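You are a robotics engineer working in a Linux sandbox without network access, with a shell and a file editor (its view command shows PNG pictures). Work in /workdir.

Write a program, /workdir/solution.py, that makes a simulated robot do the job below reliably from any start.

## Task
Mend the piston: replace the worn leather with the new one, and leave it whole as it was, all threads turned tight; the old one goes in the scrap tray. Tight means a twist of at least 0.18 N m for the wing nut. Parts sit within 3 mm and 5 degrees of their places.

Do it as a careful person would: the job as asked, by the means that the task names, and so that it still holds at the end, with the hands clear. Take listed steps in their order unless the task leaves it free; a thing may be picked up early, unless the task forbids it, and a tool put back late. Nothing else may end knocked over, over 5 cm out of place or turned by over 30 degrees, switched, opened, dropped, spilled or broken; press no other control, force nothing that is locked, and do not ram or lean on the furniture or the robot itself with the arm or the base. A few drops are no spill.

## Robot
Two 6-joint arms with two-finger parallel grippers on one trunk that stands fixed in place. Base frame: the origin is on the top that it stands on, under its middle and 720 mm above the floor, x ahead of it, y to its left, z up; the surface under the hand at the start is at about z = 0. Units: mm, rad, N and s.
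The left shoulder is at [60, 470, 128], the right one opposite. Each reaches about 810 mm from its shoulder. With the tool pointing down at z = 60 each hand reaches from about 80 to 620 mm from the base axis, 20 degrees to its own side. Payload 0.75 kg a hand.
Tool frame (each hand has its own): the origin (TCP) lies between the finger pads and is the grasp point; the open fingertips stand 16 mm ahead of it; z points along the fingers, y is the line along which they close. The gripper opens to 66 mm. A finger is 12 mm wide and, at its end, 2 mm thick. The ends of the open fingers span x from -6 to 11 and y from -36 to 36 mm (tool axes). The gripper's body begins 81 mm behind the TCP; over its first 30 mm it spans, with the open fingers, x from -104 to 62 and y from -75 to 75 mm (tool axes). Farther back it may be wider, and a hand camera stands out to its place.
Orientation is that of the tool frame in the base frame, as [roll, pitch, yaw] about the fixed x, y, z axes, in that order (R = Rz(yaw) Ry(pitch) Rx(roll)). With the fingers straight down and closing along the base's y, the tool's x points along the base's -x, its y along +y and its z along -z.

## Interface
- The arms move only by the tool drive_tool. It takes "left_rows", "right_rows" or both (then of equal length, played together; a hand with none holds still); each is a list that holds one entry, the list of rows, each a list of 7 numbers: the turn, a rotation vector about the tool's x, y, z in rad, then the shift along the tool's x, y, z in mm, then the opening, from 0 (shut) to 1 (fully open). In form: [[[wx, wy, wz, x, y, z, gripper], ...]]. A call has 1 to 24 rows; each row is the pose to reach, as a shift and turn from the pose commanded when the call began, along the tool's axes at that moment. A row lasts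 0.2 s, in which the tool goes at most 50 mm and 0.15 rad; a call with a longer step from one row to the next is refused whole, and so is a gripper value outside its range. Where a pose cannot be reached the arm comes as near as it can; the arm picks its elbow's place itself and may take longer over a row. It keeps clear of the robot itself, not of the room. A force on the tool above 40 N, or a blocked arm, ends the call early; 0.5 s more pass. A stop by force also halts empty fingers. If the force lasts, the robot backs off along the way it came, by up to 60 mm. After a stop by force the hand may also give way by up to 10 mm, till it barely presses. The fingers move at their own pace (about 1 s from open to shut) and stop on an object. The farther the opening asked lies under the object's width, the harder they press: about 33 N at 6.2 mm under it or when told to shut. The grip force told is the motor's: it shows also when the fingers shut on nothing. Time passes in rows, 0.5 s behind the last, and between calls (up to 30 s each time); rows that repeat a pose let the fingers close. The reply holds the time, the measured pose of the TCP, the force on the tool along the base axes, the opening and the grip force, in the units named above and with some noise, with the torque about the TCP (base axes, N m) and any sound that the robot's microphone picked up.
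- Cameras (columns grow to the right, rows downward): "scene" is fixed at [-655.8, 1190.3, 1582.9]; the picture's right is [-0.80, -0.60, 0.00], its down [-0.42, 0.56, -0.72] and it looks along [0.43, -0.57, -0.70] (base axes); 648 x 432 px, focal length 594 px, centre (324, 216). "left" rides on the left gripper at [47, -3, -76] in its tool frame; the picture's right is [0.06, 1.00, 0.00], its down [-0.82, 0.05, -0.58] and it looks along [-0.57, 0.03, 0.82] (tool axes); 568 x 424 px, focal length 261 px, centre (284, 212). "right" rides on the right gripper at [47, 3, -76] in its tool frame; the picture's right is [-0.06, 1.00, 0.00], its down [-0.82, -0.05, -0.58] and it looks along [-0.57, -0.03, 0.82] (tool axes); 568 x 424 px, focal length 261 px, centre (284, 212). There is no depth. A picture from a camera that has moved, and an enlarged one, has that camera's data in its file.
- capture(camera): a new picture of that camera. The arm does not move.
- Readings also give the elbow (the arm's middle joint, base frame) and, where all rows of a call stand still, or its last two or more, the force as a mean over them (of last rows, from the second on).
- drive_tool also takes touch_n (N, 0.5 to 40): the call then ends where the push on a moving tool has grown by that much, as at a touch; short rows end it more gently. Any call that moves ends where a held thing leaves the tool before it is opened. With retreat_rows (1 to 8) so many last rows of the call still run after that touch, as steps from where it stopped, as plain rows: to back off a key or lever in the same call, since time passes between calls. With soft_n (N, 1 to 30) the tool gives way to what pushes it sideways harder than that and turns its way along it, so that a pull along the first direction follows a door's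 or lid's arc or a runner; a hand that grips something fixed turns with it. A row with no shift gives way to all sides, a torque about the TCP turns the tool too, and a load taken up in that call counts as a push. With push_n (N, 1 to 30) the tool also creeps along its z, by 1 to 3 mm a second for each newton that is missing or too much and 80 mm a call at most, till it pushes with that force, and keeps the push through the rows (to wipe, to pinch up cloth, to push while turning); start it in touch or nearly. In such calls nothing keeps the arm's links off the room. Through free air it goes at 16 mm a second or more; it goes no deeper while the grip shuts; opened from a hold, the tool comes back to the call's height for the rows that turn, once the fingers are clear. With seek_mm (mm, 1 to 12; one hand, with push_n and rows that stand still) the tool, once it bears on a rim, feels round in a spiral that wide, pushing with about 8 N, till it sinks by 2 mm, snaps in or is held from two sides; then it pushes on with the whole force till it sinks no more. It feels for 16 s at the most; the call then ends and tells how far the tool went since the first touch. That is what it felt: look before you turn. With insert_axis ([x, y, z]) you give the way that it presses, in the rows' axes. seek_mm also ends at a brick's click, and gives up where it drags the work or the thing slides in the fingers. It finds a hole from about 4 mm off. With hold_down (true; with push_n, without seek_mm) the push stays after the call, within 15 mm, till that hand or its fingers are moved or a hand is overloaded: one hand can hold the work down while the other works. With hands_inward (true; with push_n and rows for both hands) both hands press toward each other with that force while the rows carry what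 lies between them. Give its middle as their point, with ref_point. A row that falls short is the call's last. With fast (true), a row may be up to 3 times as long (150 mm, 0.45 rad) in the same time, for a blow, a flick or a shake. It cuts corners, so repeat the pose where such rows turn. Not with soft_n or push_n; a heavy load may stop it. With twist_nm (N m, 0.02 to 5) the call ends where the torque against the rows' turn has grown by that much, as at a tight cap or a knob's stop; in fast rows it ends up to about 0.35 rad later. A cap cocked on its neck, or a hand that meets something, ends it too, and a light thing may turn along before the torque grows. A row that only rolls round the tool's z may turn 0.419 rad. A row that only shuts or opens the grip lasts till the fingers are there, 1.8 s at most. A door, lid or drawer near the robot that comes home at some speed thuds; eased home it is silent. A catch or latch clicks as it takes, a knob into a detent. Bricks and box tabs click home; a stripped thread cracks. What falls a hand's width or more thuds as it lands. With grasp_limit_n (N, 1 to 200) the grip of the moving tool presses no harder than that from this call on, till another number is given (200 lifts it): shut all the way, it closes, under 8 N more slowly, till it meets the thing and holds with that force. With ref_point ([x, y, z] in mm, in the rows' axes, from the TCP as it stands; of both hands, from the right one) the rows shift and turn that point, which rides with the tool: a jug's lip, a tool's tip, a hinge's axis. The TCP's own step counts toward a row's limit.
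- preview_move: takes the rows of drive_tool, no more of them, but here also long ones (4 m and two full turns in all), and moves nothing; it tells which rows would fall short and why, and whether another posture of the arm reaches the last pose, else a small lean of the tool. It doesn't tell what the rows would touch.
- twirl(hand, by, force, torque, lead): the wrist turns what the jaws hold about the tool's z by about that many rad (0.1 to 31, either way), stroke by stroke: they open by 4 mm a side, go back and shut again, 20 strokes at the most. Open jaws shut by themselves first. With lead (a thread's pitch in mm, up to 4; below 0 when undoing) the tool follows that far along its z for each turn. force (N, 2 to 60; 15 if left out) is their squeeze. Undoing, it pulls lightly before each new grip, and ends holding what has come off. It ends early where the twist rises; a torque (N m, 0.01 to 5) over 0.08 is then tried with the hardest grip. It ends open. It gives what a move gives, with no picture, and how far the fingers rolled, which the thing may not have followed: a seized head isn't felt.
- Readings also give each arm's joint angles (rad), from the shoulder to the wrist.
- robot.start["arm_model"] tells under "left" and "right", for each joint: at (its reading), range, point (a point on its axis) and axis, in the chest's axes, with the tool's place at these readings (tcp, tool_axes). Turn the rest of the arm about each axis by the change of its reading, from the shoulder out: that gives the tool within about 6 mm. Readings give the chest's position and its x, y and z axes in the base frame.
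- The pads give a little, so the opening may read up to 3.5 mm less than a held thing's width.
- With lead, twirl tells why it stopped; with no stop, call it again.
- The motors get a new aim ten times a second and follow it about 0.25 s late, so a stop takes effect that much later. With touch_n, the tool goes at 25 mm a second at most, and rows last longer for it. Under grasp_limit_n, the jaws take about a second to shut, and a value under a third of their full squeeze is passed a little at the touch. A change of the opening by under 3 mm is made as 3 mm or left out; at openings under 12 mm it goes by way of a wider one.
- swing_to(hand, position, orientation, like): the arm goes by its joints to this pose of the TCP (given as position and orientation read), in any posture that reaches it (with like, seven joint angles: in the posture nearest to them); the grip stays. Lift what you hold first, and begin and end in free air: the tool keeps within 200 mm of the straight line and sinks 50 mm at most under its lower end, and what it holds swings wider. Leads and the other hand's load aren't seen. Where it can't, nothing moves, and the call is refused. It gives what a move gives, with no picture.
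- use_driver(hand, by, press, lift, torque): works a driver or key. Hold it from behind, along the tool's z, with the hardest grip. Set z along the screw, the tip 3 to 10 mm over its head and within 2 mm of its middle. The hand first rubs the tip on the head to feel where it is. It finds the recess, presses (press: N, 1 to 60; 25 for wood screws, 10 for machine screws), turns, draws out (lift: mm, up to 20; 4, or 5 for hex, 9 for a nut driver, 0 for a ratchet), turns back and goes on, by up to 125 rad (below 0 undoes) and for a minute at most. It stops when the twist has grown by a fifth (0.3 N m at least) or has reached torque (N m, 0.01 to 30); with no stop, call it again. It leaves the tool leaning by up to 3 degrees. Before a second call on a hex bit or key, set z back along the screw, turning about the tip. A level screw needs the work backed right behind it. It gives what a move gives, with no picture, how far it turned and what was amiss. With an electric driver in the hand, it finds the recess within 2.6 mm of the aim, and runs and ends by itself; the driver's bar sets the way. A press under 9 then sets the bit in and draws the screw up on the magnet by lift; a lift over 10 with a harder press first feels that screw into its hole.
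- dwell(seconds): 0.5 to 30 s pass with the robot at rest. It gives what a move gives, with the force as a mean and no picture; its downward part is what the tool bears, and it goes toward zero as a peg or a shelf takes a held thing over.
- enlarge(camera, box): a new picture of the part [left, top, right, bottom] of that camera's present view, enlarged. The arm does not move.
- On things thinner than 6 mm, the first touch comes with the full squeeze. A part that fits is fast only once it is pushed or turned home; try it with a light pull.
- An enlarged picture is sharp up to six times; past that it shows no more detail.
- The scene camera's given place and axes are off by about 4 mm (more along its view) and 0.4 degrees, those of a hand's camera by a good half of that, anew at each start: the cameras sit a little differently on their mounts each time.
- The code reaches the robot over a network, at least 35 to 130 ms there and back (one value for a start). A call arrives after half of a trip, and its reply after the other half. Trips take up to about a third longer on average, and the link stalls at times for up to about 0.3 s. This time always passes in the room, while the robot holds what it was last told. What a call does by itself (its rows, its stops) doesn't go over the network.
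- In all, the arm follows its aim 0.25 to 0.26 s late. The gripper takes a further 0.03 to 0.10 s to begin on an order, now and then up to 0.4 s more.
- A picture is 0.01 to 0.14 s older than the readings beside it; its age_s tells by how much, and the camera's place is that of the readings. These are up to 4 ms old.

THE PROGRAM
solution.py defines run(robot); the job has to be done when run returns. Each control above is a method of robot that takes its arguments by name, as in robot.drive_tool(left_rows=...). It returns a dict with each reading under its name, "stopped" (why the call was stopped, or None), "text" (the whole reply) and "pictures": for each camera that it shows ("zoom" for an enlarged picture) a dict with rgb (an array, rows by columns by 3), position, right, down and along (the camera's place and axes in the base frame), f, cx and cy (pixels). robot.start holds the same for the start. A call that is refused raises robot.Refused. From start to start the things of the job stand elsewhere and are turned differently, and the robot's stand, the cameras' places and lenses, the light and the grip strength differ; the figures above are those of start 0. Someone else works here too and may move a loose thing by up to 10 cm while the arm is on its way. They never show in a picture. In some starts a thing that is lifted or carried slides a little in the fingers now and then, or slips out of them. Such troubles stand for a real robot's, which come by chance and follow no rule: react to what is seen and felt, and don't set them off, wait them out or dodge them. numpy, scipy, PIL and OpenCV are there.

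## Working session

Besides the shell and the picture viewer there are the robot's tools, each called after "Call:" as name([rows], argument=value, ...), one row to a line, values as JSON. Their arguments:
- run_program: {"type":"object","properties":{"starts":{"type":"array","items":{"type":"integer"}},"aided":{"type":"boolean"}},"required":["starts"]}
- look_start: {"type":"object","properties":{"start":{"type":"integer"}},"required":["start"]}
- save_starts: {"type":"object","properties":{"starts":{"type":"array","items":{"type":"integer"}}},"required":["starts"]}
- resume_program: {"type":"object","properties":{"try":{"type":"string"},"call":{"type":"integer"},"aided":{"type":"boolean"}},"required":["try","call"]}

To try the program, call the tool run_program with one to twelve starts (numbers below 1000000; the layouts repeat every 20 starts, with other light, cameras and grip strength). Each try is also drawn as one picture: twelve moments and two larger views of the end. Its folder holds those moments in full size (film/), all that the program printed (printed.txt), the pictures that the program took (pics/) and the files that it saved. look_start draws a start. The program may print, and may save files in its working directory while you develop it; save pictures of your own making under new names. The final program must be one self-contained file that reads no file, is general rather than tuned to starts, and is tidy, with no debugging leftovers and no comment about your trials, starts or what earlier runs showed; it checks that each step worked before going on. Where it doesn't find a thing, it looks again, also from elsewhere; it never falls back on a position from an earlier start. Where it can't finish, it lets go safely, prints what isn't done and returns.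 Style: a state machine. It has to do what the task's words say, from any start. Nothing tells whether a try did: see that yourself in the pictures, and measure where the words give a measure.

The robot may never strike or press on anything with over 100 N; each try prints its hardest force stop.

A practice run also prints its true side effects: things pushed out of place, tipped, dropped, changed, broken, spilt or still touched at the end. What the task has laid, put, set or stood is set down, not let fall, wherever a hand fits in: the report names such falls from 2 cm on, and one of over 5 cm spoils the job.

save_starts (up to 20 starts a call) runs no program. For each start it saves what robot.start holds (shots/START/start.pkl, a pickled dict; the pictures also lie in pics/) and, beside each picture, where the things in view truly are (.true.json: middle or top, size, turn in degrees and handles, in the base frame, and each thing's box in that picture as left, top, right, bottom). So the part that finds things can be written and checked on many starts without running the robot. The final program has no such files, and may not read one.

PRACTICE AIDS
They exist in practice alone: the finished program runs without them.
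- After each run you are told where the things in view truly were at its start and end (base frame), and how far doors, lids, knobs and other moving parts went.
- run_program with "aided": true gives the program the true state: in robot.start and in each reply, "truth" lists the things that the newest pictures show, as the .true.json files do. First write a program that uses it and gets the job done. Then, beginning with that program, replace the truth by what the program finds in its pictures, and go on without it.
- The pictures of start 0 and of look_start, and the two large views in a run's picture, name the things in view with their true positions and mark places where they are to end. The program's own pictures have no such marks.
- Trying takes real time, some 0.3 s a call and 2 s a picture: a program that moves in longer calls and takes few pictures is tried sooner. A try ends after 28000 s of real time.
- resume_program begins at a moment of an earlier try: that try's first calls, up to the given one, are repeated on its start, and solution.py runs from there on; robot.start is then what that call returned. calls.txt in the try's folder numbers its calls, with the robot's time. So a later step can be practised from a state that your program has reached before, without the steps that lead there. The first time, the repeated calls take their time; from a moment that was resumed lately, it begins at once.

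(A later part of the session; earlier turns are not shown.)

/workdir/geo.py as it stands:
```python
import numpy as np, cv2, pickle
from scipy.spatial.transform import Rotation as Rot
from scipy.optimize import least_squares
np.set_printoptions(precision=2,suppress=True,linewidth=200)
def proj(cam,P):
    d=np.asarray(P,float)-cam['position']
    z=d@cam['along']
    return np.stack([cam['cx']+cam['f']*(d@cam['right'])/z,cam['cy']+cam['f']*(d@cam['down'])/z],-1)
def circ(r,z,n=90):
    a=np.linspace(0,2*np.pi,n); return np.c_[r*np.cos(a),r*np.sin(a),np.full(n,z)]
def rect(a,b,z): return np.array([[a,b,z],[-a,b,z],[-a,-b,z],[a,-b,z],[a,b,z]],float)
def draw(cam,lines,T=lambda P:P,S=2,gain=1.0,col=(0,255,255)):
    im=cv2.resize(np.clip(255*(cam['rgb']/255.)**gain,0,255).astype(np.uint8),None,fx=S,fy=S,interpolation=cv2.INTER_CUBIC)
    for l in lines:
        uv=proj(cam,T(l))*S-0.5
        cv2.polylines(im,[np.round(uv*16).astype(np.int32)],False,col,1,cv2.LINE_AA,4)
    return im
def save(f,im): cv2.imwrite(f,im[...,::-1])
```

```bash
cd /workdir; tail -50 runs/006_start2/printed.txt | sed -E 's/ p \[[^]]*\] dp \[[^]]*\]//' | cut -c1-150; grep -E '^(pull|[0-9])' runs/006_start1/printed.txt | cut -c1-150 | head -40
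```

```text
   err [ 0.85 -0.29  0.84] [ 0.32 -0.31 -0.02]
shut t 19.1 F [1.18, 4.07, 0.48] M [-0.02, 0.11, 0.0] q7 -0.286 w 17.8 29.9  
roll t 20.1 F [-0.9, -0.2, 0.0] M [0.12, -0.05, 0.12] q7 -0.216 w 17.8 30.2  
still t 21.4 F [-0.98, 0.73, -0.09] M [0.06, -0.07, 0.13] q7 -0.213 w 17.8 29.7  
clam [247.0, -23.0, 59.0] y-99.0 t0 wing [247.0, -23.0, 115.0] y-99.0 t0
roll t 22.4 F [-0.4, -0.3, 0.0] M [0.13, -0.06, 0.16] q7 -0.138 w 17.6 30.1  
still t 23.8 F [-0.53, 1.29, 0.1] M [-0.03, -0.11, 0.1] q7 -0.134 w 17.6 29.8  
clam [247.0, -23.0, 59.0] y-99.0 t0 wing [247.0, -23.0, 115.0] y-99.0 t0
roll t 24.8 F [-0.4, 0.8, -0.4] M [0.08, -0.12, 0.06] q7 -0.054 w 17.2 30.0  
still t 26.1 F [-0.57, 1.13, -0.1] M [0.04, -0.09, 0.02] q7 -0.051 w 17.2 29.9  
clam [247.0, -23.0, 59.0] y-99.0 t0 wing [247.0, -23.0, 115.0] y-99.0 t0
roll t 27.1 F [-0.3, -0.8, -0.4] M [0.14, -0.12, 0.06] q7 0.03 w 16.8 30.0  
still t 28.5 F [-0.96, -0.79, 0.09] M [0.08, -0.01, -0.08] q7 0.031 w 16.8 30.1  
clam [247.0, -23.0, 59.0] y-99.0 t0 wing [247.0, -23.0, 115.0] y-99.0 t0
roll t 29.5 F [-1.1, -0.9, -1.1] M [0.12, -0.07, 0.18] q7 0.099 w 16.8 30.1  
still t 30.8 F [-1.05, -0.87, -0.33] M [0.09, -0.11, 0.17] q7 0.101 w 16.8 29.5  
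clam [247.0, -23.0, 59.0] y-99.0 t0 wing [247.0, -23.0, 115.0] y-99.0 t0
roll t 31.9 F [0.2, 3.0, -0.2] M [-0.09, -0.09, 0.09] q7 0.185 w 16.8 30.3  
still t 33.3 F [-0.42, -0.18, -0.14] M [0.01, -0.16, 0.1] q7 0.185 w 16.8 29.6  
clam [247.0, -23.0, 59.0] y-99.0 t0 wing [247.0, -23.0, 115.0] y-103.0 t0
roll t 34.3 F [-1.4, -1.0, -0.7] M [0.1, -0.09, 0.25] q7 0.253 w 16.8 30.0  
still t 35.6 F [-0.63, -0.99, -0.06] M [0.1, -0.06, 0.23] q7 0.258 w 16.8 29.4  
clam [247.0, -23.0, 59.0] y-99.0 t0 wing [247.0, -23.0, 115.0] y-106.0 t0
roll t 36.7 F [0.2, 1.2, -0.3] M [0.07, -0.04, 0.34] q7 0.326 w 17.0 30.2  
still t 38.1 F [-0.42, -0.85, 0.12] M [0.13, -0.08, 0.33] q7 0.332 w 17.0 30.2  
clam [247.0, -23.0, 59.0] y-99.0 t0 wing [247.0, -23.0, 115.0] y-107.0 t0
roll t 39.1 F [-0.4, -1.7, 1.0] M [0.05, -0.08, 0.35] q7 0.408 w 17.4 29.9  
still t 40.5 F [-0.82, -1.59, -0.17] M [0.12, -0.06, 0.23] q7 0.414 w 17.4 29.8  
clam [247.0, -23.0, 59.0] y-99.0 t0 wing [247.0, -23.0, 115.0] y-107.0 t0
roll t 41.6 F [0.6, 0.0, 0.6] M [0.1, -0.02, 0.23] q7 0.503 w 17.6 29.8  
still t 42.9 F [-0.97, -1.93, -0.11] M [0.07, -0.08, 0.21] q7 0.504 w 17.6 29.7  
clam [247.0, -23.0, 59.0] y-99.0 t0 wing [247.0, -23.0, 115.0] y-108.0 t0
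roll t 43.9 F [-0.1, 0.0, 0.2] M [-0.07, -0.12, 0.3] q7 0.569 w 17.8 30.0  
still t 45.3 F [-0.34, -1.51, 0.16] M [0.01, -0.08, 0.23] q7 0.576 w 17.8 30.5  
clam [247.0, -23.0, 59.0] y-99.0 t0 wing [247.0, -23.0, 115.0] y-108.0 t0
roll t 46.3 F [0.3, 0.5, 2.5] M [-0.12, 0.1, 0.3] q7 0.653 w 18.1 29.8  
still t 47.6 F [1.01, 1.39, 2.98] M [-0.22, 0.11, 0.08] q7 0.67 w 17.8 30.0  
clam [247.0, -23.0, 59.0] y-99.0 t0 wing [247.0, -23.0, 115.0] y-112.0 t0
roll t 48.6 F [-0.1, -2.9, -0.1] M [0.15, 0.0, 0.39] q7 0.726 w 18.1 30.2  
still t 50.0 F [-0.57, -3.09, 0.09] M [0.29, -0.03, 0.35] q7 0.731 w 17.8 30.1  
clam [247.0, -23.0, 59.0] y-99.0 t0 wing [247.0, -23.0, 115.0] y-116.0 t0
roll t 51.0 F [0.2, -2.3, 1.2] M [-0.03, -0.17, 0.15] q7 0.822 w 17.8 30.1  
still t 52.4 F [-0.21, -1.07, -0.12] M [0.0, -0.1, 0.14] q7 0.822 w 17.8 30.1  
clam [247.0, -23.0, 59.0] y-99.0 t0 wing [247.0, -23.0, 115.0] y-121.0 t0
roll t 53.4 F [-0.3, -1.1, 1.8] M [0.08, 0.16, 0.21] q7 0.902 w 17.8 29.6  
still t 54.7 F [0.79, -0.08, 1.55] M [-0.08, 0.15, 0.23] q7 0.904 w 17.8 29.9  
clam [247.0, -23.0, 59.0] y-99.0 t0 wing [247.0, -23.0, 115.0] y-126.0 t0
roll t 55.7 F [-0.4, -2.7, -0.3] M [0.14, -0.15, 0.53] q7 0.955 w 18.3 30.0  
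still t 57.1 F [-0.14, -1.24, 0.16] M [-0.01, -0.15, 0.49] q7 0.963 w 18.1 29.7  
clam [247.0, -23.0, 59.0] y-99.0 t0 wing [247.0, -23.0, 115.0] y-128.0 t0
pull t 21.0 p [227.5 -13.9 127.1] dp [ 5.33 -2.05 -7.63] F [1.16, -3.39, -6.57] M [0.42, -0.19, 0.02] q7 -1.717 w 42.9 30.8  
0 clam [225.0, -10.0, 59.0] y-100.0 t0 wing [225.0, -10.0, 116.0] y80.0 t0
pull t 30.4 p [226.2 -13.9 125.3] dp [  4.    -2.05 -10.05] F [2.37, 0.82, -9.38] M [0.17, -0.04, -0.05] q7 -1.712 w 42.0 31.6  
1 clam [225.0, -10.0, 59.0] y-100.0 t0 wing [225.0, -10.0, 116.0] y-102.0 t0
pull t 39.6 p [226.6 -14.  124.9] dp [  4.37  -2.15 -11.07] F [1.76, -1.04, -13.41] M [0.24, -0.17, -0.03] q7 -1.716 w 41.8 31.3  
2 clam [225.0, -10.0, 59.0] y-100.0 t0 wing [225.0, -10.0, 117.0] y77.0 t0
pull t 49.0 p [225.8 -14.1 124. ] dp [  3.54  -2.24 -12.59] F [-0.21, -3.84, -10.07] M [0.25, -0.13, -0.02] q7 -1.712 w 41.4 31.6  
3 clam [225.0, -10.0, 59.0] y-100.0 t0 wing [225.0, -10.0, 117.0] y-105.0 t0
pull t 58.3 p [226.2 -14.2 123.1] dp [  3.92  -2.34 -14.11] F [0.53, -3.16, -13.14] M [0.16, 0.02, -0.07] q7 -1.716 w 40.7 30.7  
4 clam [225.0, -10.0, 59.0] y-100.0 t0 wing [225.0, -10.0, 118.0] y73.0 t0
pull t 67.6 p [225.3 -14.3 122.5] dp [  2.99  -2.44 -15.33] F [0.9, -1.64, -16.75] M [0.25, -0.15, -0.03] q7 -1.719 w 40.3 30.6  
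5 clam [225.0, -10.0, 59.0] y-100.0 t0 wing [225.0, -10.0, 119.0] y-109.0 t0
pull t 77.2 p [225.  -14.4 123.4] dp [  2.66  -2.54 -15.05] F [0.11, -4.57, -16.85] M [0.19, -0.04, 0.04] q7 -1.716 w 40.5 31.5  
6 clam [225.0, -10.0, 59.0] y-100.0 t0 wing [225.0, -10.0, 119.0] y70.0 t0
pull t 86.5 p [225.9 -14.4 122.5] dp [  3.53  -2.54 -16.57] F [-0.32, -6.13, -13.56] M [0.26, -0.15, 0.01] q7 -1.716 w 39.8 30.8  
7 clam [225.0, -10.0, 59.0] y-100.0 t0 wing [225.0, -10.0, 120.0] y-112.0 t0
pull t 95.7 p [226.4 -15.3 121.8] dp [  4.    -3.43 -17.89] F [1.44, -1.6, -14.11] M [0.16, -0.15, 0.0] q7 -1.716 w 39.2 30.9  
8 clam [224.0, -11.0, 59.0] y-100.0 t0 wing [224.0, -11.0, 121.0] y65.0 t0
pull t 104.5 p [224.1 -13.3 122.7] dp [  1.68  -1.43 -17.61] F [-1.16, -1.69, -7.14] M [0.28, -0.05, 0.0] q7 -0.614 w 17.6 31.5  
9 clam [224.0, -11.0, 59.0] y-100.0 t0 wing [224.0, -11.0, 121.0] y116.0 t0
pull t 113.9 p [224.6 -15.  124. ] dp [  2.15  -3.13 -16.92] F [-1.67, -5.53, -11.14] M [0.25, -0.16, -0.02] q7 -0.614 w 16.5 31.8  
10 clam [224.0, -11.0, 59.0] y-100.0 t0 wing [224.0, -11.0, 121.0] y-96.0 t0
pull t 123.3 p [224.4 -13.9 125.8] dp [  1.92  -2.03 -15.74] F [-1.09, -3.61, -3.79] M [0.15, -0.1, 0.0] q7 -0.618 w 19.8 32.2  
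11 clam [224.0, -11.0, 59.0] y-100.0 t0 wing [224.0, -11.0, 122.0] y71.0 t0
pull t 133.2 p [224.3 -14.4 122.9] dp [  1.79  -2.53 -19.26] F [-2.07, -5.96, -12.93] M [0.22, -0.1, -0.07] q7 -0.611 w 16.5 32.0  
12 clam [224.0, -11.0, 59.0] y-100.0 t0 wing [224.0, -11.0, 122.0] y-97.0 t0
pull t 142.5 p [224.5 -13.6 124.8] dp [  1.97  -1.72 -17.98] F [-1.33, -3.6, -3.25] M [0.06, -0.08, 0.02] q7 -0.614 w 16.5 32.2  
13 clam [224.0, -11.0, 59.0] y-100.0 t0 wing [224.0, -10.0, 126.0] y86.0 t2
pull t 151.8 p [224.7 -14.8 125.7] dp [  2.14  -2.92 -17.7 ] F [-1.25, -3.99, -2.45] M [0.13, -0.03, -0.02] q7 -0.613 w 16.5 32.5  
14 clam [224.0, -11.0, 59.0] y-100.0 t0 wing [224.0, -10.0, 126.0] y-97.0 t1
pull t 161.1 p [224.  -14.9 127.1] dp [  1.41  -3.02 -16.92] F [-1.74, -4.24, -2.69] M [0.13, -0.08, -0.01] q7 -0.611 w 16.5 32.0  
15 clam [224.0, -11.0, 59.0] y-100.0 t0 wing [224.0, -11.0, 126.0] y84.0 t2
pull t 170.5 p [224.  -13.9 130.3] dp [  1.38  -2.02 -14.34] F [-2.0, -5.26, -2.66] M [0.1, -0.02, -0.01] q7 -0.613 w 16.5 32.1  
16 clam [224.0, -11.0, 59.0] y-100.0 t0 wing [224.0, -10.0, 129.0] y-96.0 t2
pull t 179.9 p [224.3 -14.4 131.2] dp [  1.66  -2.52 -14.06] F [-1.87, -5.83, -3.02] M [0.1, -0.05, -0.02] q7 -0.613 w 16.5 31.6  
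17 clam [224.0, -11.0, 59.0] y-100.0 t0 wing [224.0, -10.0, 127.0] y83.0 t2
pull t 189.8 p [224.5 -14.4 131. ] dp [  1.83  -2.51 -14.88] F [-1.74, -6.87, -3.37] M [0.09, -0.04, -0.04] q7 -0.607 w 16.5 32.4  
18 clam [224.0, -11.0, 59.0] y-100.0 t0 wing [224.0, -10.0, 126.0] y-96.0 t2
pull t 199.3 p [224.8 -14.4 133.7] dp [  2.1   -2.51 -12.8 ] F [-1.96, -6.01, -2.67] M [0.12, -0.03, 0.0] q7 -0.614 w 16.5 31.5  
19 clam [224.0, -11.0, 59.0] y-100.0 t0 wing [225.0, -10.0, 128.0] y85.0 t2
```

```bash
cd /workdir && ls && wc -l vis0.py devlib2.py exp.py geo.py && cat vis0.py
```

```text
devlib.py
devlib2.py
exp.py
geo.py
mont.py
pics
runs
shots
showlog.py
solution.py
start0
t1.py
t2.py
t3.py
t4.py
t5.py
t6.py
t7.py
t8.py
t9.py
tmp
vis0.py
  226 vis0.py
   71 devlib2.py
   33 exp.py
   18 geo.py
  348 total
import cv2
import numpy as np
from scipy.spatial.transform import Rotation as Rot

UP = np.array([0.0, 0.0, 1.0])


def unit(v):
    return v / np.linalg.norm(v, axis=-1, keepdims=True)


def turn(vector):
    return Rot.from_rotvec(vector).as_matrix()


class Pose:
    def __init__(self, p, R=np.eye(3)):
        self.p, self.R = np.array(p, float), np.array(R, float)

    def __matmul__(self, other):
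        return Pose(self.out(other.p), self.R @ other.R)

    def inv(self):
        return Pose(-self.R.T @ self.p, self.R.T)

    def out(self, points):
        return np.asarray(points, float) @ self.R.T + self.p

    def into(self, points):
        return (np.asarray(points, float) - self.p) @ self.R


class View:
    def __init__(self, picture):
        axes = np.column_stack([picture[k] for k in ("right", "down", "along")])
        self.pose = Pose(picture["position"], Rot.from_matrix(axes).as_matrix())
        self.f, self.centre = picture["f"], np.array([picture["cx"], picture["cy"]])
        self.rgb = cv2.GaussianBlur(picture["rgb"].astype(np.float32), (0, 0), 0.7)
        self.log = np.log(self.rgb + 12)
        self.red = self.rgb[..., 0] - self.rgb[..., 1]
        self.free = np.ones(self.rgb.shape[:2], np.float32)

    def project(self, points):
        q = self.pose.into(points)
        return self.centre + self.f * q[..., :2] / np.maximum(q[..., 2:], 1.0)

    def read(self, image, uv):
        flat = (uv.reshape(-1, 2) - 0.5).astype(np.float32)
        pad = -len(flat) % 1024
        grid = np.pad(flat, ((0, pad), (0, 0))).reshape(-1, 1024, 2)
        got = cv2.remap(image, grid, None, cv2.INTER_LINEAR, borderValue=0)
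        return got.reshape(-1, *image.shape[2:])[:len(flat)].reshape(uv.shape[:-1] + image.shape[2:])


PLATE = dict(a=70.0, b=55.0, top=14.0, rho=3.0)


class Shape:
    def __init__(self, rings=(), solids=(), plate=False):
        self.rings, self.solids, self.plate = rings, solids, plate

    def hides(self, points, eye):
        ray = unit(eye - points)
        q = points[:, None] + ray[:, None] * np.r_[np.arange(0.8, 30, 1.0), np.arange(30, 130, 3.0)][:, None]
        r, z = np.hypot(q[..., 0], q[..., 1]), q[..., 2]
        hidden = np.zeros(len(points), bool)
        for r0, r1, z0, z1 in self.solids:
            hidden |= ((r > r0 + 0.1) & (r < r1 - 0.1) & (z > z0 + 0.1) & (z < z1 - 0.1)).any(1)
        return hidden

    def edges(self, eye):
        P, T, K = [], [], []
        for i, (r, z) in enumerate(self.rings):
            a = np.linspace(0, 2 * np.pi, int(16 + 2 * r), endpoint=False)
            P.append(np.c_[r * np.cos(a), r * np.sin(a), np.full(len(a), z)])
            T.append(np.c_[-np.sin(a), np.cos(a), 0 * a])
            K.append(np.full(len(a), i))
        if self.plate:
            a, b, top, rho = PLATE.values()
            for n, reach, half in (([1, 0, 0], a, b), ([0, 1, 0], b, a), ([-1, 0, 0], a, b), ([0, -1, 0], b, a)):
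                n = np.array(n, float)
                t = np.cross(UP, n)
                m = unit(np.cross(t, eye - n * reach - UP * top / 2))
                m *= np.sign(m @ n)
                mid = n * (reach - rho) + UP * (top - rho if m[2] > 0 else rho) + rho * m
                s = np.arange(6 - half, half - 5, 3.0)
                P.append(mid + s[:, None] * t)
                T.append(np.tile(t, (len(s), 1)))
                K.append(np.full(len(s), -1))
        P, T, K = map(np.concatenate, (P, T, K))
        seen = ~self.hides(P, eye)
        return P[seen], T[seen], K[seen]


def match(view, shape, pose, reach):
    P, T, K = shape.edges(pose.into(view.pose.p))
    W = pose.out(P)
    uv = view.project(W)
    t = unit(view.project(pose.out(P + 0.1 * T)) - uv)
    n = np.c_[-t[:, 1], t[:, 0]]
    q = view.pose.into(W)
    scale = view.f / q[:, 2]
    span = max(2.5, reach * np.median(scale))
    s = np.arange(-np.ceil(span) - 1, np.ceil(span) + 1.1, 0.5)
    line = uv[:, None] + s[:, None] * n[:, None]
    band = line[:, :, None] + np.array([-1.0, 0, 1])[:, None] * t[:, None, None]
    prof = view.read(view.rgb, band).mean(2)
    grad = np.linalg.norm((prof[:, 2:] - prof[:, :-2]) / (prof.mean(1, keepdims=True) + 12), axis=-1)
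    red = view.read(view.red, band).mean(2)
    grad = np.where(K[:, None] < 0, np.maximum(red[:, 2:] - red[:, :-2], 0) / 50, grad)
    s = s[1:-1]
    a, b, c = grad[:, :-2], grad[:, 1:-1], grad[:, 2:]
    merit = np.where((b > a) & (b >= c), b, 0) * np.exp(-(s[1:-1] / span) ** 2)
    i, j = np.arange(len(P)), merit.argmax(1)
    a, b, c = a[i, j], b[i, j], c[i, j]
    off = s[1:-1][j] + 0.25 * (a - c) / np.minimum(a - 2 * b + c, -1e-6)
    free = view.read(view.free, line).min(1) > 0.99
    weight = np.where(merit[i, j] > 0, b * b / (b * b + 0.04 ** 2), 0) * free
    g = np.c_[n, -(n * q[:, :2]).sum(1) / q[:, 2]] @ view.pose.R.T
    J = np.c_[g, np.cross(W - pose.p, g)]
    return J, off / scale, weight, K, free, uv + off[:, None] * n


def fit(views, shape, guess, spread, reaches):
    pose = guess
    prior = np.diag(1 / np.square(spread))
    for reach in reaches:
        J, e, w, K, free, _ = map(np.concatenate, zip(*[match(v, shape, pose, reach) for v in views]))
        drift = np.r_[pose.p - guess.p, Rot.from_matrix(pose.R @ guess.R.T).as_rotvec()]
        step = np.zeros(6)
        for soft in (reach, reach / 2, reach / 3, reach / 4):
            u = w / (1 + ((e - J @ step) / soft) ** 2) ** 2
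            step = np.linalg.solve((J.T * u) @ J + prior, (J.T * u) @ e - prior @ drift)
        pose = Pose(pose.p + step[:3], turn(step[3:]) @ pose.R)
    return pose, (e - J @ step, w, K, free)


def wood_chroma(view):
    rgb = view.rgb[::4, ::4].reshape(-1, 3) + 2
    c = np.log(rgb[:, :2] / rgb[:, 1:])
    return np.median(c[(c[:, 0] > 0.25) & (c[:, 1] > 0.3) & (rgb[:, 0] > 70)], 0)


def find_plate(view, centre, half):
    c = np.log((view.rgb[..., :2] + 2) / (view.rgb[..., 1:] + 2)) - wood_chroma(view)
    green = ((c[..., 0] < -0.38) & (c[..., 1] > -0.45) & (view.rgb[..., 1] > 15)).astype(np.float32) * view.free
    wood = ((np.abs(c[..., 0]) < 0.2) & (np.abs(c[..., 1]) < 0.25)).astype(np.float32) * view.free
    s = np.arange(-half - 100, half + 100, 2.0)
    X, Y = np.meshgrid(centre[0] + s, centre[1] + s)
    uv = view.project(np.stack([X, Y, np.full(X.shape, 10.0)], -1))
    green, wood = view.read(green.astype(np.float32), uv), view.read(wood.astype(np.float32), uv)
    k = np.arange(-50, 51) * 2.0
    best = (-9,)
    for yaw in np.radians(np.arange(0, 180, 4)):
        u = np.abs(k * np.cos(yaw) + k[:, None] * np.sin(yaw))
        v = np.abs(-k * np.sin(yaw) + k[:, None] * np.cos(yaw))
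        d = np.maximum(u - 70, v - 55)
        inner, outer = ((d < 0) & (d > -22)).astype(np.float32), ((d > 0) & (d < 14)).astype(np.float32)
        score = (cv2.matchTemplate(green - wood, inner / inner.sum(), cv2.TM_CCORR)
                 + cv2.matchTemplate(wood - green, outer / outer.sum(), cv2.TM_CCORR))
        i, j = np.unravel_index(score.argmax(), score.shape)
        if score[i, j] > best[0]:
            best = (score[i, j], Pose([X[i + 50, j + 50], Y[i + 50, j + 50], 0], turn(UP * yaw)))
    return best


def tensor(view, blur):
    g = cv2.GaussianBlur(view.log, (0, 0), blur) if blur > 0.3 else view.log
    gx, gy = (cv2.Sobel(g, cv2.CV_32F, *d, scale=0.125 * (0.7 + blur)) for d in ((1, 0), (0, 1)))
    return np.stack([(gx * gx).sum(2), (gx * gy).sum(2), (gy * gy).sum(2)], -1) * view.free[..., None]


def edge_score(view, field, points, tangents):
    uv = view.project(points)
    t = unit(view.project(points + 0.1 * tangents) - uv + 1e-9)
    xx, xy, yy = np.moveaxis(view.read(field, uv), -1, 0)
    across = xx * t[..., 1] ** 2 - 2 * xy * t[..., 0] * t[..., 1] + yy * t[..., 0] ** 2
    along = xx + yy - across
    return ((across - along) / (across + along + 0.04 ** 2)).mean(-1)


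def grid(half, step):
    s = np.arange(-half, half + step / 2, step)
    return np.stack(np.meshgrid(s, s, [0.0]), -1).reshape(-1, 3)


def search_lean(view, shape, pose):
    P, T, K = shape.edges(pose.into(view.pose.p))
    P, T = P[K >= 0], T[K >= 0]
    leans = np.radians(grid(4, 0.25))
    cand = P + np.cross(leans[:, None], P - 8 * UP)
    score = edge_score(view, tensor(view, 0.5), pose.out(cand), T @ pose.R.T)
    R = turn(leans[score.argmax()])
    return pose @ Pose(8 * UP - R @ UP * 8, R), score.max()


def finger_lines(width):
    out = []
    for s in (-1, 1):
        y = width / 2 - 0.1
        near, far = np.array([8.0, s * y, 15.9]), np.array([-1.45, s * y, 15.9])
        out += [(near, far, s), (far, np.array([-20.1, s * (y + 5.2), -35]), s),
                (np.array([13.55, s * (y + 13.2), -10]), np.array([8.3, s * (y + 2), 15.9]), s)]
    return out


class Lines:
    def __init__(self, width):
        P, T = [], []
        for i, (a, b, s) in enumerate(finger_lines(width)):
            k = np.linspace(0.15, 0.85, 8) if i % 3 == 0 else np.linspace(0.06, 0.94, 20)
            P.append(a + k[:, None] * (b - a))
            T.append(np.tile(unit(b - a), (len(k), 1)))
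        self.P, self.T = np.concatenate(P), np.concatenate(T)

    def edges(self, eye):
        return self.P, self.T, np.zeros(len(self.P), int)


def calibrate(view, tool):
    shape = Lines(66)
    s = np.arange(-8, 8.1, 1.0)
    cand = np.stack(np.meshgrid(s, s, s), -1).reshape(-1, 3)
    score = edge_score(view, tensor(view, 1.2), tool.out(shape.P + cand[:, None]), shape.T @ tool.R.T)
    pose, (e, w, K, fr) = fit([view], shape, tool @ Pose(cand[score.argmax()]), [5, 5, 5, .002, .002, .002], [1.5, 1, .8, .6])
    return tool.into(pose.p), score.max()
```

```bash
cd /workdir && cat devlib2.py exp.py geo.py mont.py showlog.py; cat shots/0/pics/*scene.true.json 2>/dev/null | head -80; ls shots/0 shots/0/pics
```

```text
import pickle
np.set_printoptions(precision=2,suppress=True,linewidth=200)
LOG=[]
def keep(tag,r):
    LOG.append((tag,r)); return r
def dump():
    pickle.dump(LOG,open('log.pkl','wb'))
def reading(r,h): return Pose(r[h+'_position'],Rot.from_euler('xyz',r[h+'_orientation']).as_matrix())
def down(yaw,tilt=0):
    return (Rot.from_euler('z',yaw)*Rot.from_euler('y',tilt)).as_matrix()@np.diag([-1.,1,-1])
def tr(r,*names):
    return ' '.join('%s %s y%s t%s'%(t['name'][:4],t['centre'],t['yaw'],t['tilt']) for t in r.get('truth',[]) if any(n in t['name'] for n in names))
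class Arm:
    def __init__(s,robot,h):
        s.r=robot;s.h=h;s.cmd=reading(robot.start,h);s.g=1;s.last=robot.start
        v=View(robot.start['pictures'][h]); s.mount=s.cmd.inv()@v.pose
        s.off,_=calibrate(v,s.cmd); print(h,'mount',s.off)
    @property
    def pose(s): return reading(s.last,s.h)
    def view(s,pic):
        v=View(pic); v.pose.p-=v.pose.R@s.mount.R.T@s.off; return v
    def look(s,tag=''):
        r=keep(tag,s.r.capture(camera=s.h)); s.truth=r; s.v=s.view(r['pictures'][s.h]); return s.v
    def zoom(s,P,half,tag='z'):
        u,v=s.v.project(P); H,W=424,568; hh=half*H/W
        u=np.clip(u,half,W-half); v=np.clip(v,hh,H-hh)
        return s.view(keep(tag,s.r.enlarge(camera=s.h,box=[int(u-half),int(v-hh),int(u+half),int(v+hh)]))['pictures']['zoom'])
    def show(s,r,tag=''):
        s.last=r; P=s.pose
        LOG.append(('move',dict(r,pictures={},cmd=(s.cmd.p,s.cmd.R),hand=s.h)))
        print(tag,'t',r['clock'],'p',P.p,'dp',P.p-s.cmd.p,'F',r.get(s.h+'_mean force',r[s.h+'_wrist_force']),'M',r[s.h+'_moment'],'q7',r[s.h+'_joint angles'][6],'w',r[s.h+'_gripper_width'],r[s.h+'_finger_force'],r['stopped'] or '',[l for l in r['text'].split('\n') if not l.startswith(('left','right','chest','clock'))] or '')
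    def go(s,T=None,g=None,step=30,rstep=0.12,hold=2,tag='',**kw):
        T=s.cmd if T is None else T
        g=s.g if g is None else g
        D=s.cmd.inv()@T; d=D.p; w=Rot.from_matrix(D.R).as_rotvec()
        n=int(max(1,np.ceil(np.linalg.norm(d)/step),np.ceil(np.linalg.norm(w)/rstep)))
        if n+hold>24:
            s.go(s.cmd@Pose(d/2,turn(w/2)),g,step,rstep,0,tag,**kw); return s.go(T,g,step,rstep,hold,tag,**kw)
        rows=[[*(w*k/n),*(d*k/n),g] for k in range(1,n+1)]
        rows+= [rows[-1]]*hold
        r=s.r.drive_tool(**{s.h+'_rows':[[list(map(float,x)) for x in rows]]},**kw)
        s.cmd=T;s.g=g
        s.show(r,tag)
        return r
    def rel(s,T,**kw):
        P=s.pose; return s.go(Pose(s.cmd.p+T.p-P.p,T.R@P.R.T@s.cmd.R),**kw)
    def settle(s,T,n=3,tol=.5):
        for i in range(n+1):
            if np.linalg.norm(T.p-s.pose.p)<tol: break
            s.rel(T,hold=1)
        print('   err',s.pose.p-T.p,np.degrees(Rot.from_matrix(s.pose.R@T.R.T).as_rotvec()))
    def roll(s,a,dz=0,n=None,g=None,tag='roll',**kw):
        n=n or int(np.ceil(abs(a)/.4)); g=s.g if g is None else g
        rows=[[0,0,float(a*k/n),0,0,float(dz*k/n),g] for k in range(1,n+1)]
        r=s.r.drive_tool(**{s.h+'_rows':[rows]},**kw); s.cmd=s.cmd@Pose([0,0,dz],turn(UP*a)); s.g=g; s.show(r,tag); return r
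SOL=[(0,22,55,70),(24.5,28,70,88),(0,28,70,74),(0,22,74,80),(0,11,80,104),(0,9.5,104,115)]
RINGS=[(27.8,88),(24.5,88),(22,80),(9.5,115),(11,104)]
def see_stand(A,c,rings=RINGS,sol=SOL):
    v=A.look('stand'); sc,g=find_plate(v,c,40)
    p1,_=fit([v],Shape(solids=sol,plate=True),g,[20,20,20,.1,.1,.1],[10,6,4,3,2])
    full=Shape(rings,sol,True)
    p1,s=search_lean(v,full,p1)
    p2,_=fit([v],full,p1,[20,20,20,.1,.1,.1],[1.5,1.5,1.2])
    z=A.zoom(p2.out([0,0,95]),90)
    p3,(e,w,K,fr)=fit([v,z],full,p2,[2,2,2,.01,.01,.01],[1.2,1,.8,.6])
    print('stand',sc,s,p3.out([0,0,118]),p3.R[:,2],((w>.5)&(abs(e)<.8)).mean())
    return p3
def on(S,z,yaw,x=0):
    """tool pose on the axis of S, fingers down, at a yaw about that axis (0: as the base's x)"""
    zz=S.R[:,2]; ax=np.cross(UP,zz); L=turn(ax*np.arcsin(np.linalg.norm(ax))/max(np.linalg.norm(ax),1e-9))
    return Pose(S.out([0,0,z]),L@down(yaw))@Pose([-x,0,0])
def approach(robot,extra=0,z=126,x=0):
    T={t['name']:t for t in robot.start['truth']}
    c=np.array(T['clamped piston rod']['centre']); c[2]=0
    R=Arm(robot,'right');L=Arm(robot,'left')
    keep('start',robot.start)
    L.go(Pose([200,300,276],down(0)))
    R.go(Pose(c+[-25,0,220],down(0))); R.go(Pose(c+[-25,0,170],down(0)))
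    S=see_stand(R,c)
    wing=np.arctan2(S.R[1,0],S.R[0,0]); yaw=(wing-np.pi/2+np.pi/2+.3)%np.pi-np.pi/2-.3+extra
    R.settle(on(S,160,yaw,8),1)
    S=see_stand(R,c)
    R.settle(on(S,145,yaw,x),1)
    R.settle(on(S,z,yaw,x))
    return T,c,R,L,S,yaw
def run(robot):
  try:
    T={t['name']:t for t in robot.start['truth']}
    if T['wing nut']['centre'][0]==247:
        T,c,R,L,S,yaw=approach(robot,np.pi/2,122.5,1.5)
        R.go(g=0,tag='shut'); R.look('held')
        for i in range(16):
            R.roll(.08,n=2); r=R.go(hold=3,tag='still'); R.look('a'); print(tr(R.truth,'wing','rod'))
    else:
        T,c,R,L,S,yaw=approach(robot)
        for i in range(26):
            R.go(g=0,tag='shut',hold=0)
            R.roll(-np.pi,dz=-.62)
            T0=R.cmd
            R.go(Pose(T0.p+[0,0,7],T0.R),tag='pull'); R.look('a'); print(i,tr(R.truth,'wing','rod'))
            if R.truth['truth'] and [t for t in R.truth['truth'] if t['name']=='wing nut'][0]['centre'][2]>129: break
            R.go(T0,hold=0,tag='back'); R.go(g=1,hold=0,tag='open'); R.roll(np.pi)
        R.go(Pose(T0.p+[0,0,30],T0.R),tag='lift',step=5); R.look('off'); print(i,tr(R.truth,'wing','rod')); R.zoom(R.pose.p,100)
  finally: dump()
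import numpy as np, cv2, pickle
from scipy.spatial.transform import Rotation as Rot
from scipy.optimize import least_squares
np.set_printoptions(precision=2,suppress=True,linewidth=200)
def proj(cam,P):
    d=np.asarray(P,float)-cam['position']
    z=d@cam['along']
    return np.stack([cam['cx']+cam['f']*(d@cam['right'])/z,cam['cy']+cam['f']*(d@cam['down'])/z],-1)
def circ(r,z,n=90):
    a=np.linspace(0,2*np.pi,n); return np.c_[r*np.cos(a),r*np.sin(a),np.full(n,z)]
def rect(a,b,z): return np.array([[a,b,z],[-a,b,z],[-a,-b,z],[a,-b,z],[a,b,z]],float)
def draw(cam,lines,T=lambda P:P,S=2,gain=1.0,col=(0,255,255)):
    im=cv2.resize(np.clip(255*(cam['rgb']/255.)**gain,0,255).astype(np.uint8),None,fx=S,fy=S,interpolation=cv2.INTER_CUBIC)
    for l in lines:
        uv=proj(cam,T(l))*S-0.5
        cv2.polylines(im,[np.round(uv*16).astype(np.int32)],False,col,1,cv2.LINE_AA,4)
    return im
def save(f,im): cv2.imwrite(f,im[...,::-1])
import sys
from PIL import Image, ImageDraw
def mont(files,out,cols=3,w=568,h=424):
    rows=(len(files)+cols-1)//cols
    W=Image.new('RGB',(w*cols,h*rows))
    for i,f in enumerate(files):
        im=Image.open(f).convert('RGB'); im.thumbnail((w,h)); 
        ImageDraw.Draw(im).text((3,3),f[-28:],fill=(0,255,255))
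        W.paste(im,(w*(i%cols),h*(i//cols)))
    W.save(out)
if __name__=='__main__':
    mont(sys.argv[3:],sys.argv[1],int(sys.argv[2]))
import sys,pickle
from PIL import Image
from mont import mont
L=pickle.load(open(f'runs/{sys.argv[1]}/log.pkl','rb'))
fs=[]
for i,(t,r) in enumerate(L):
    for c,p in r['pictures'].items():
        if t=='start': continue
        f=f'tmp/{len(fs)}_{t}.png'; Image.fromarray(p['rgb']).save(f); fs.append(f)
print(len(fs))
sel=eval('fs'+sys.argv[2]) if sys.argv[2][0]=='[' and ':' in sys.argv[2] else [fs[i] for i in eval(sys.argv[2])]
w=int(sys.argv[4]) if len(sys.argv)>4 else 480
mont(sel,'tmp/a.png',int(sys.argv[3]) if len(sys.argv)>3 else 3,w=w,h=w*424//568)
{"time_s": 0.0, "things": [{"name": "clamped piston rod", "centre": [274.0, -16.0, 59.0], "size": [140.0, 110.0, 118.0], "yaw": -143.0, "tilt": 0, "foot_top_z": [0.0, 118.0], "box": [300, 213, 339, 247]}, {"name": "new leather", "centre": [290.0, -202.0, 17.0], "size": [56.0, 56.0, 18.0], "yaw": 136.0, "tilt": 0, "foot_top_z": [8.0, 26.0], "box": [338, 197, 353, 210]}, {"name": "brass follower", "centre": [274.0, -16.0, 89.0], "size": [44.0, 44.0, 30.0], "yaw": -143.0, "tilt": 0, "foot_top_z": [74.0, 104.0], "box": [313, 216, 326, 224]}, {"name": "wing nut", "centre": [274.0, -16.0, 115.0], "size": [46.0, 19.0, 22.0], "yaw": -143.0, "tilt": 0, "foot_top_z": [104.0, 126.0], "box": [313, 212, 326, 218]}, {"name": "worn leather", "centre": [274.0, -16.0, 79.0], "size": [56.0, 56.0, 18.0], "yaw": -143.0, "tilt": 0, "foot_top_z": [70.0, 88.0], "box": [312, 215, 327, 228]}, {"name": "plunger scrap", "top": [262.0, 168.0, 4.0], "size": [124.0, 124.0], "yaw": -96.0}, {"name": "scrap tray", "centre": [262.0, 168.0, 14.0], "size": [130.0, 130.0, 28.0], "yaw": -96.0, "tilt": 0, "foot_top_z": [0.0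, 28.0], "box": [265, 247, 316, 287]}, {"name": "spares board", "centre": [255.0, -243.0, 15.0], "size": [160.0, 220.0, 30.0], "yaw": -70.0, "tilt": 0, "foot_top_z": [0.0, 30.0], "box": [326, 181, 391, 224]}, {"name": "piston leaflet", "centre": [533.0, 4.0, 133.0], "size": [420.0, 193.0, 265.0], "yaw": -96.0, "tilt": 0, "foot_top_z": [0.0, 265.0], "box": [201, 125, 318, 252]}]}shots/0:
pics
start.pkl

shots/0/pics:
000_left.json
000_left.png
000_left.true.json
000_right.json
000_right.png
000_right.true.json
000_scene.json
000_scene.png
000_scene.true.json
```

View /workdir/start0/pics/000_scene.png

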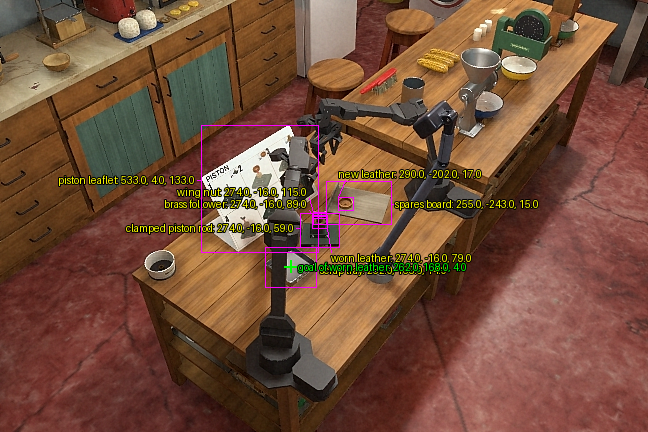

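View /workdir/start0/pics/000_right.png

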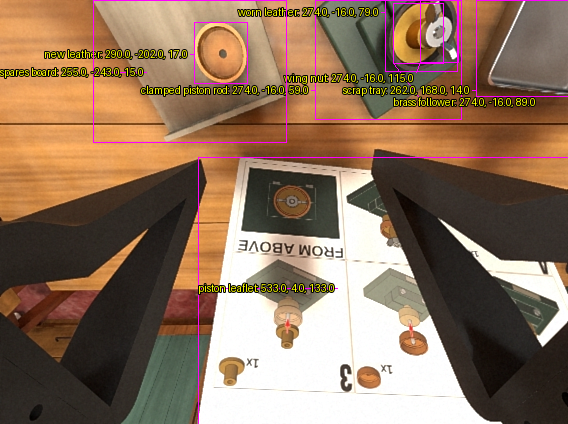

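```bash
cd /workdir && ls runs runs/006_start1 runs/006_start2 && python showlog.py 006_start1 "[0,1,2,3,-2,-1]" 3 568; python - <<'E'
import json
for i in range(20):
    T={t['name']:t for t in json.load(open(f'shots/{i}/pics/000_scene.true.json'))['things']}
    f=lambda n:(T[n]['centre'][:2],T[n]['yaw']) if n in T else None
    print(i,f('clamped piston rod'),f('spares board'),f('new leather'),f('scrap tray'),f('piston leaflet'))
E
```

```text
runs:
002_start1
003_start1
003_start13
003_start9
004_start1
005_start1
006_start1
006_start2

runs/006_start1:
calls.txt
film
film.png
log.pkl
pics
printed.txt
solution.py

runs/006_start2:
calls.txt
film
film.png
log.pkl
pics
printed.txt
solution.py
32
0 ([274.0, -16.0], -143.0) ([255.0, -243.0], -70.0) ([290.0, -202.0], 136.0) ([262.0, 168.0], -96.0) ([533.0, 4.0], -96.0)
1 ([225.0, -10.0], -100.0) ([289.0, -213.0], -101.0) ([275.0, -207.0], -74.0) ([254.0, 171.0], -108.0) ([533.0, -6.0], -88.0)
2 ([247.0, -23.0], -99.0) ([253.0, -215.0], -86.0) ([294.0, -185.0], -105.0) ([198.0, 179.0], -92.0) ([490.0, -58.0], -91.0)
3 ([188.0, -29.0], -61.0) ([301.0, -228.0], -84.0) ([298.0, -184.0], 82.0) ([245.0, 169.0], -75.0) ([557.0, -22.0], -93.0)
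4 ([190.0, -49.0], -89.0) ([288.0, -223.0], -89.0) ([268.0, -197.0], 78.0) ([284.0, 132.0], -68.0) ([512.0, -32.0], -90.0)
5 ([262.0, -27.0], -57.0) ([228.0, -219.0], -94.0) ([219.0, -181.0], -13.0) ([169.0, 159.0], -92.0) ([469.0, -51.0], -90.0)
6 ([201.0, -42.0], -95.0) ([220.0, -217.0], -92.0) ([191.0, -194.0], 150.0) ([158.0, 134.0], -111.0) ([445.0, -73.0], -90.0)
7 ([200.0, -18.0], -97.0) ([274.0, -200.0], -87.0) ([320.0, -190.0], 149.0) ([242.0, 155.0], -91.0) ([530.0, -3.0], -82.0)
8 ([189.0, -19.0], -112.0) ([216.0, -204.0], -91.0) ([250.0, -179.0], 169.0) ([192.0, 156.0], -90.0) ([449.0, -55.0], -91.0)
9 ([170.0, -26.0], -110.0) ([214.0, -225.0], -82.0) ([183.0, -203.0], -143.0) ([158.0, 181.0], -106.0) ([472.0, -2.0], -88.0)
10 ([219.0, -37.0], -69.0) ([320.0, -228.0], -90.0) ([344.0, -199.0], 49.0) ([261.0, 138.0], -96.0) ([555.0, -28.0], -88.0)
11 ([280.0, -13.0], -92.0) ([204.0, -209.0], -92.0) ([190.0, -187.0], 93.0) ([156.0, 157.0], -99.0) ([460.0, -20.0], -88.0)
12 ([242.0, -36.0], -113.0) ([218.0, -225.0], -90.0) ([227.0, -190.0], -73.0) ([196.0, 160.0], -86.0) ([468.0, -51.0], -88.0)
13 ([274.0, -43.0], -73.0) ([197.0, -224.0], -89.0) ([166.0, -199.0], -83.0) ([204.0, 131.0], -99.0) ([466.0, -24.0], -89.0)
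14 ([203.0, -38.0], -110.0) ([184.0, -227.0], -88.0) ([184.0, -182.0], -137.0) ([195.0, 127.0], -89.0) ([425.0, -5.0], -89.0)
15 ([191.0, -27.0], -92.0) ([105.0, -208.0], -88.0) ([124.0, -180.0], 168.0) ([125.0, 140.0], -96.0) ([371.0, -47.0], -91.0)
16 ([218.0, -48.0], -97.0) ([291.0, -225.0], -92.0) ([306.0, -217.0], 22.0) ([240.0, 196.0], -94.0) ([536.0, 1.0], -88.0)
17 ([246.0, -20.0], -69.0) ([170.0, -221.0], -100.0) ([219.0, -195.0], -139.0) ([149.0, 180.0], -73.0) ([456.0, -33.0], -89.0)
18 ([188.0, -34.0], -72.0) ([284.0, -219.0], -93.0) ([270.0, -186.0], 91.0) ([262.0, 158.0], -127.0) ([554.0, 3.0], -86.0)
19 ([279.0, -37.0], -90.0) ([179.0, -224.0], -99.0) ([184.0, -184.0], 26.0) ([162.0, 184.0], -75.0) ([454.0, -18.0], -91.0)
```

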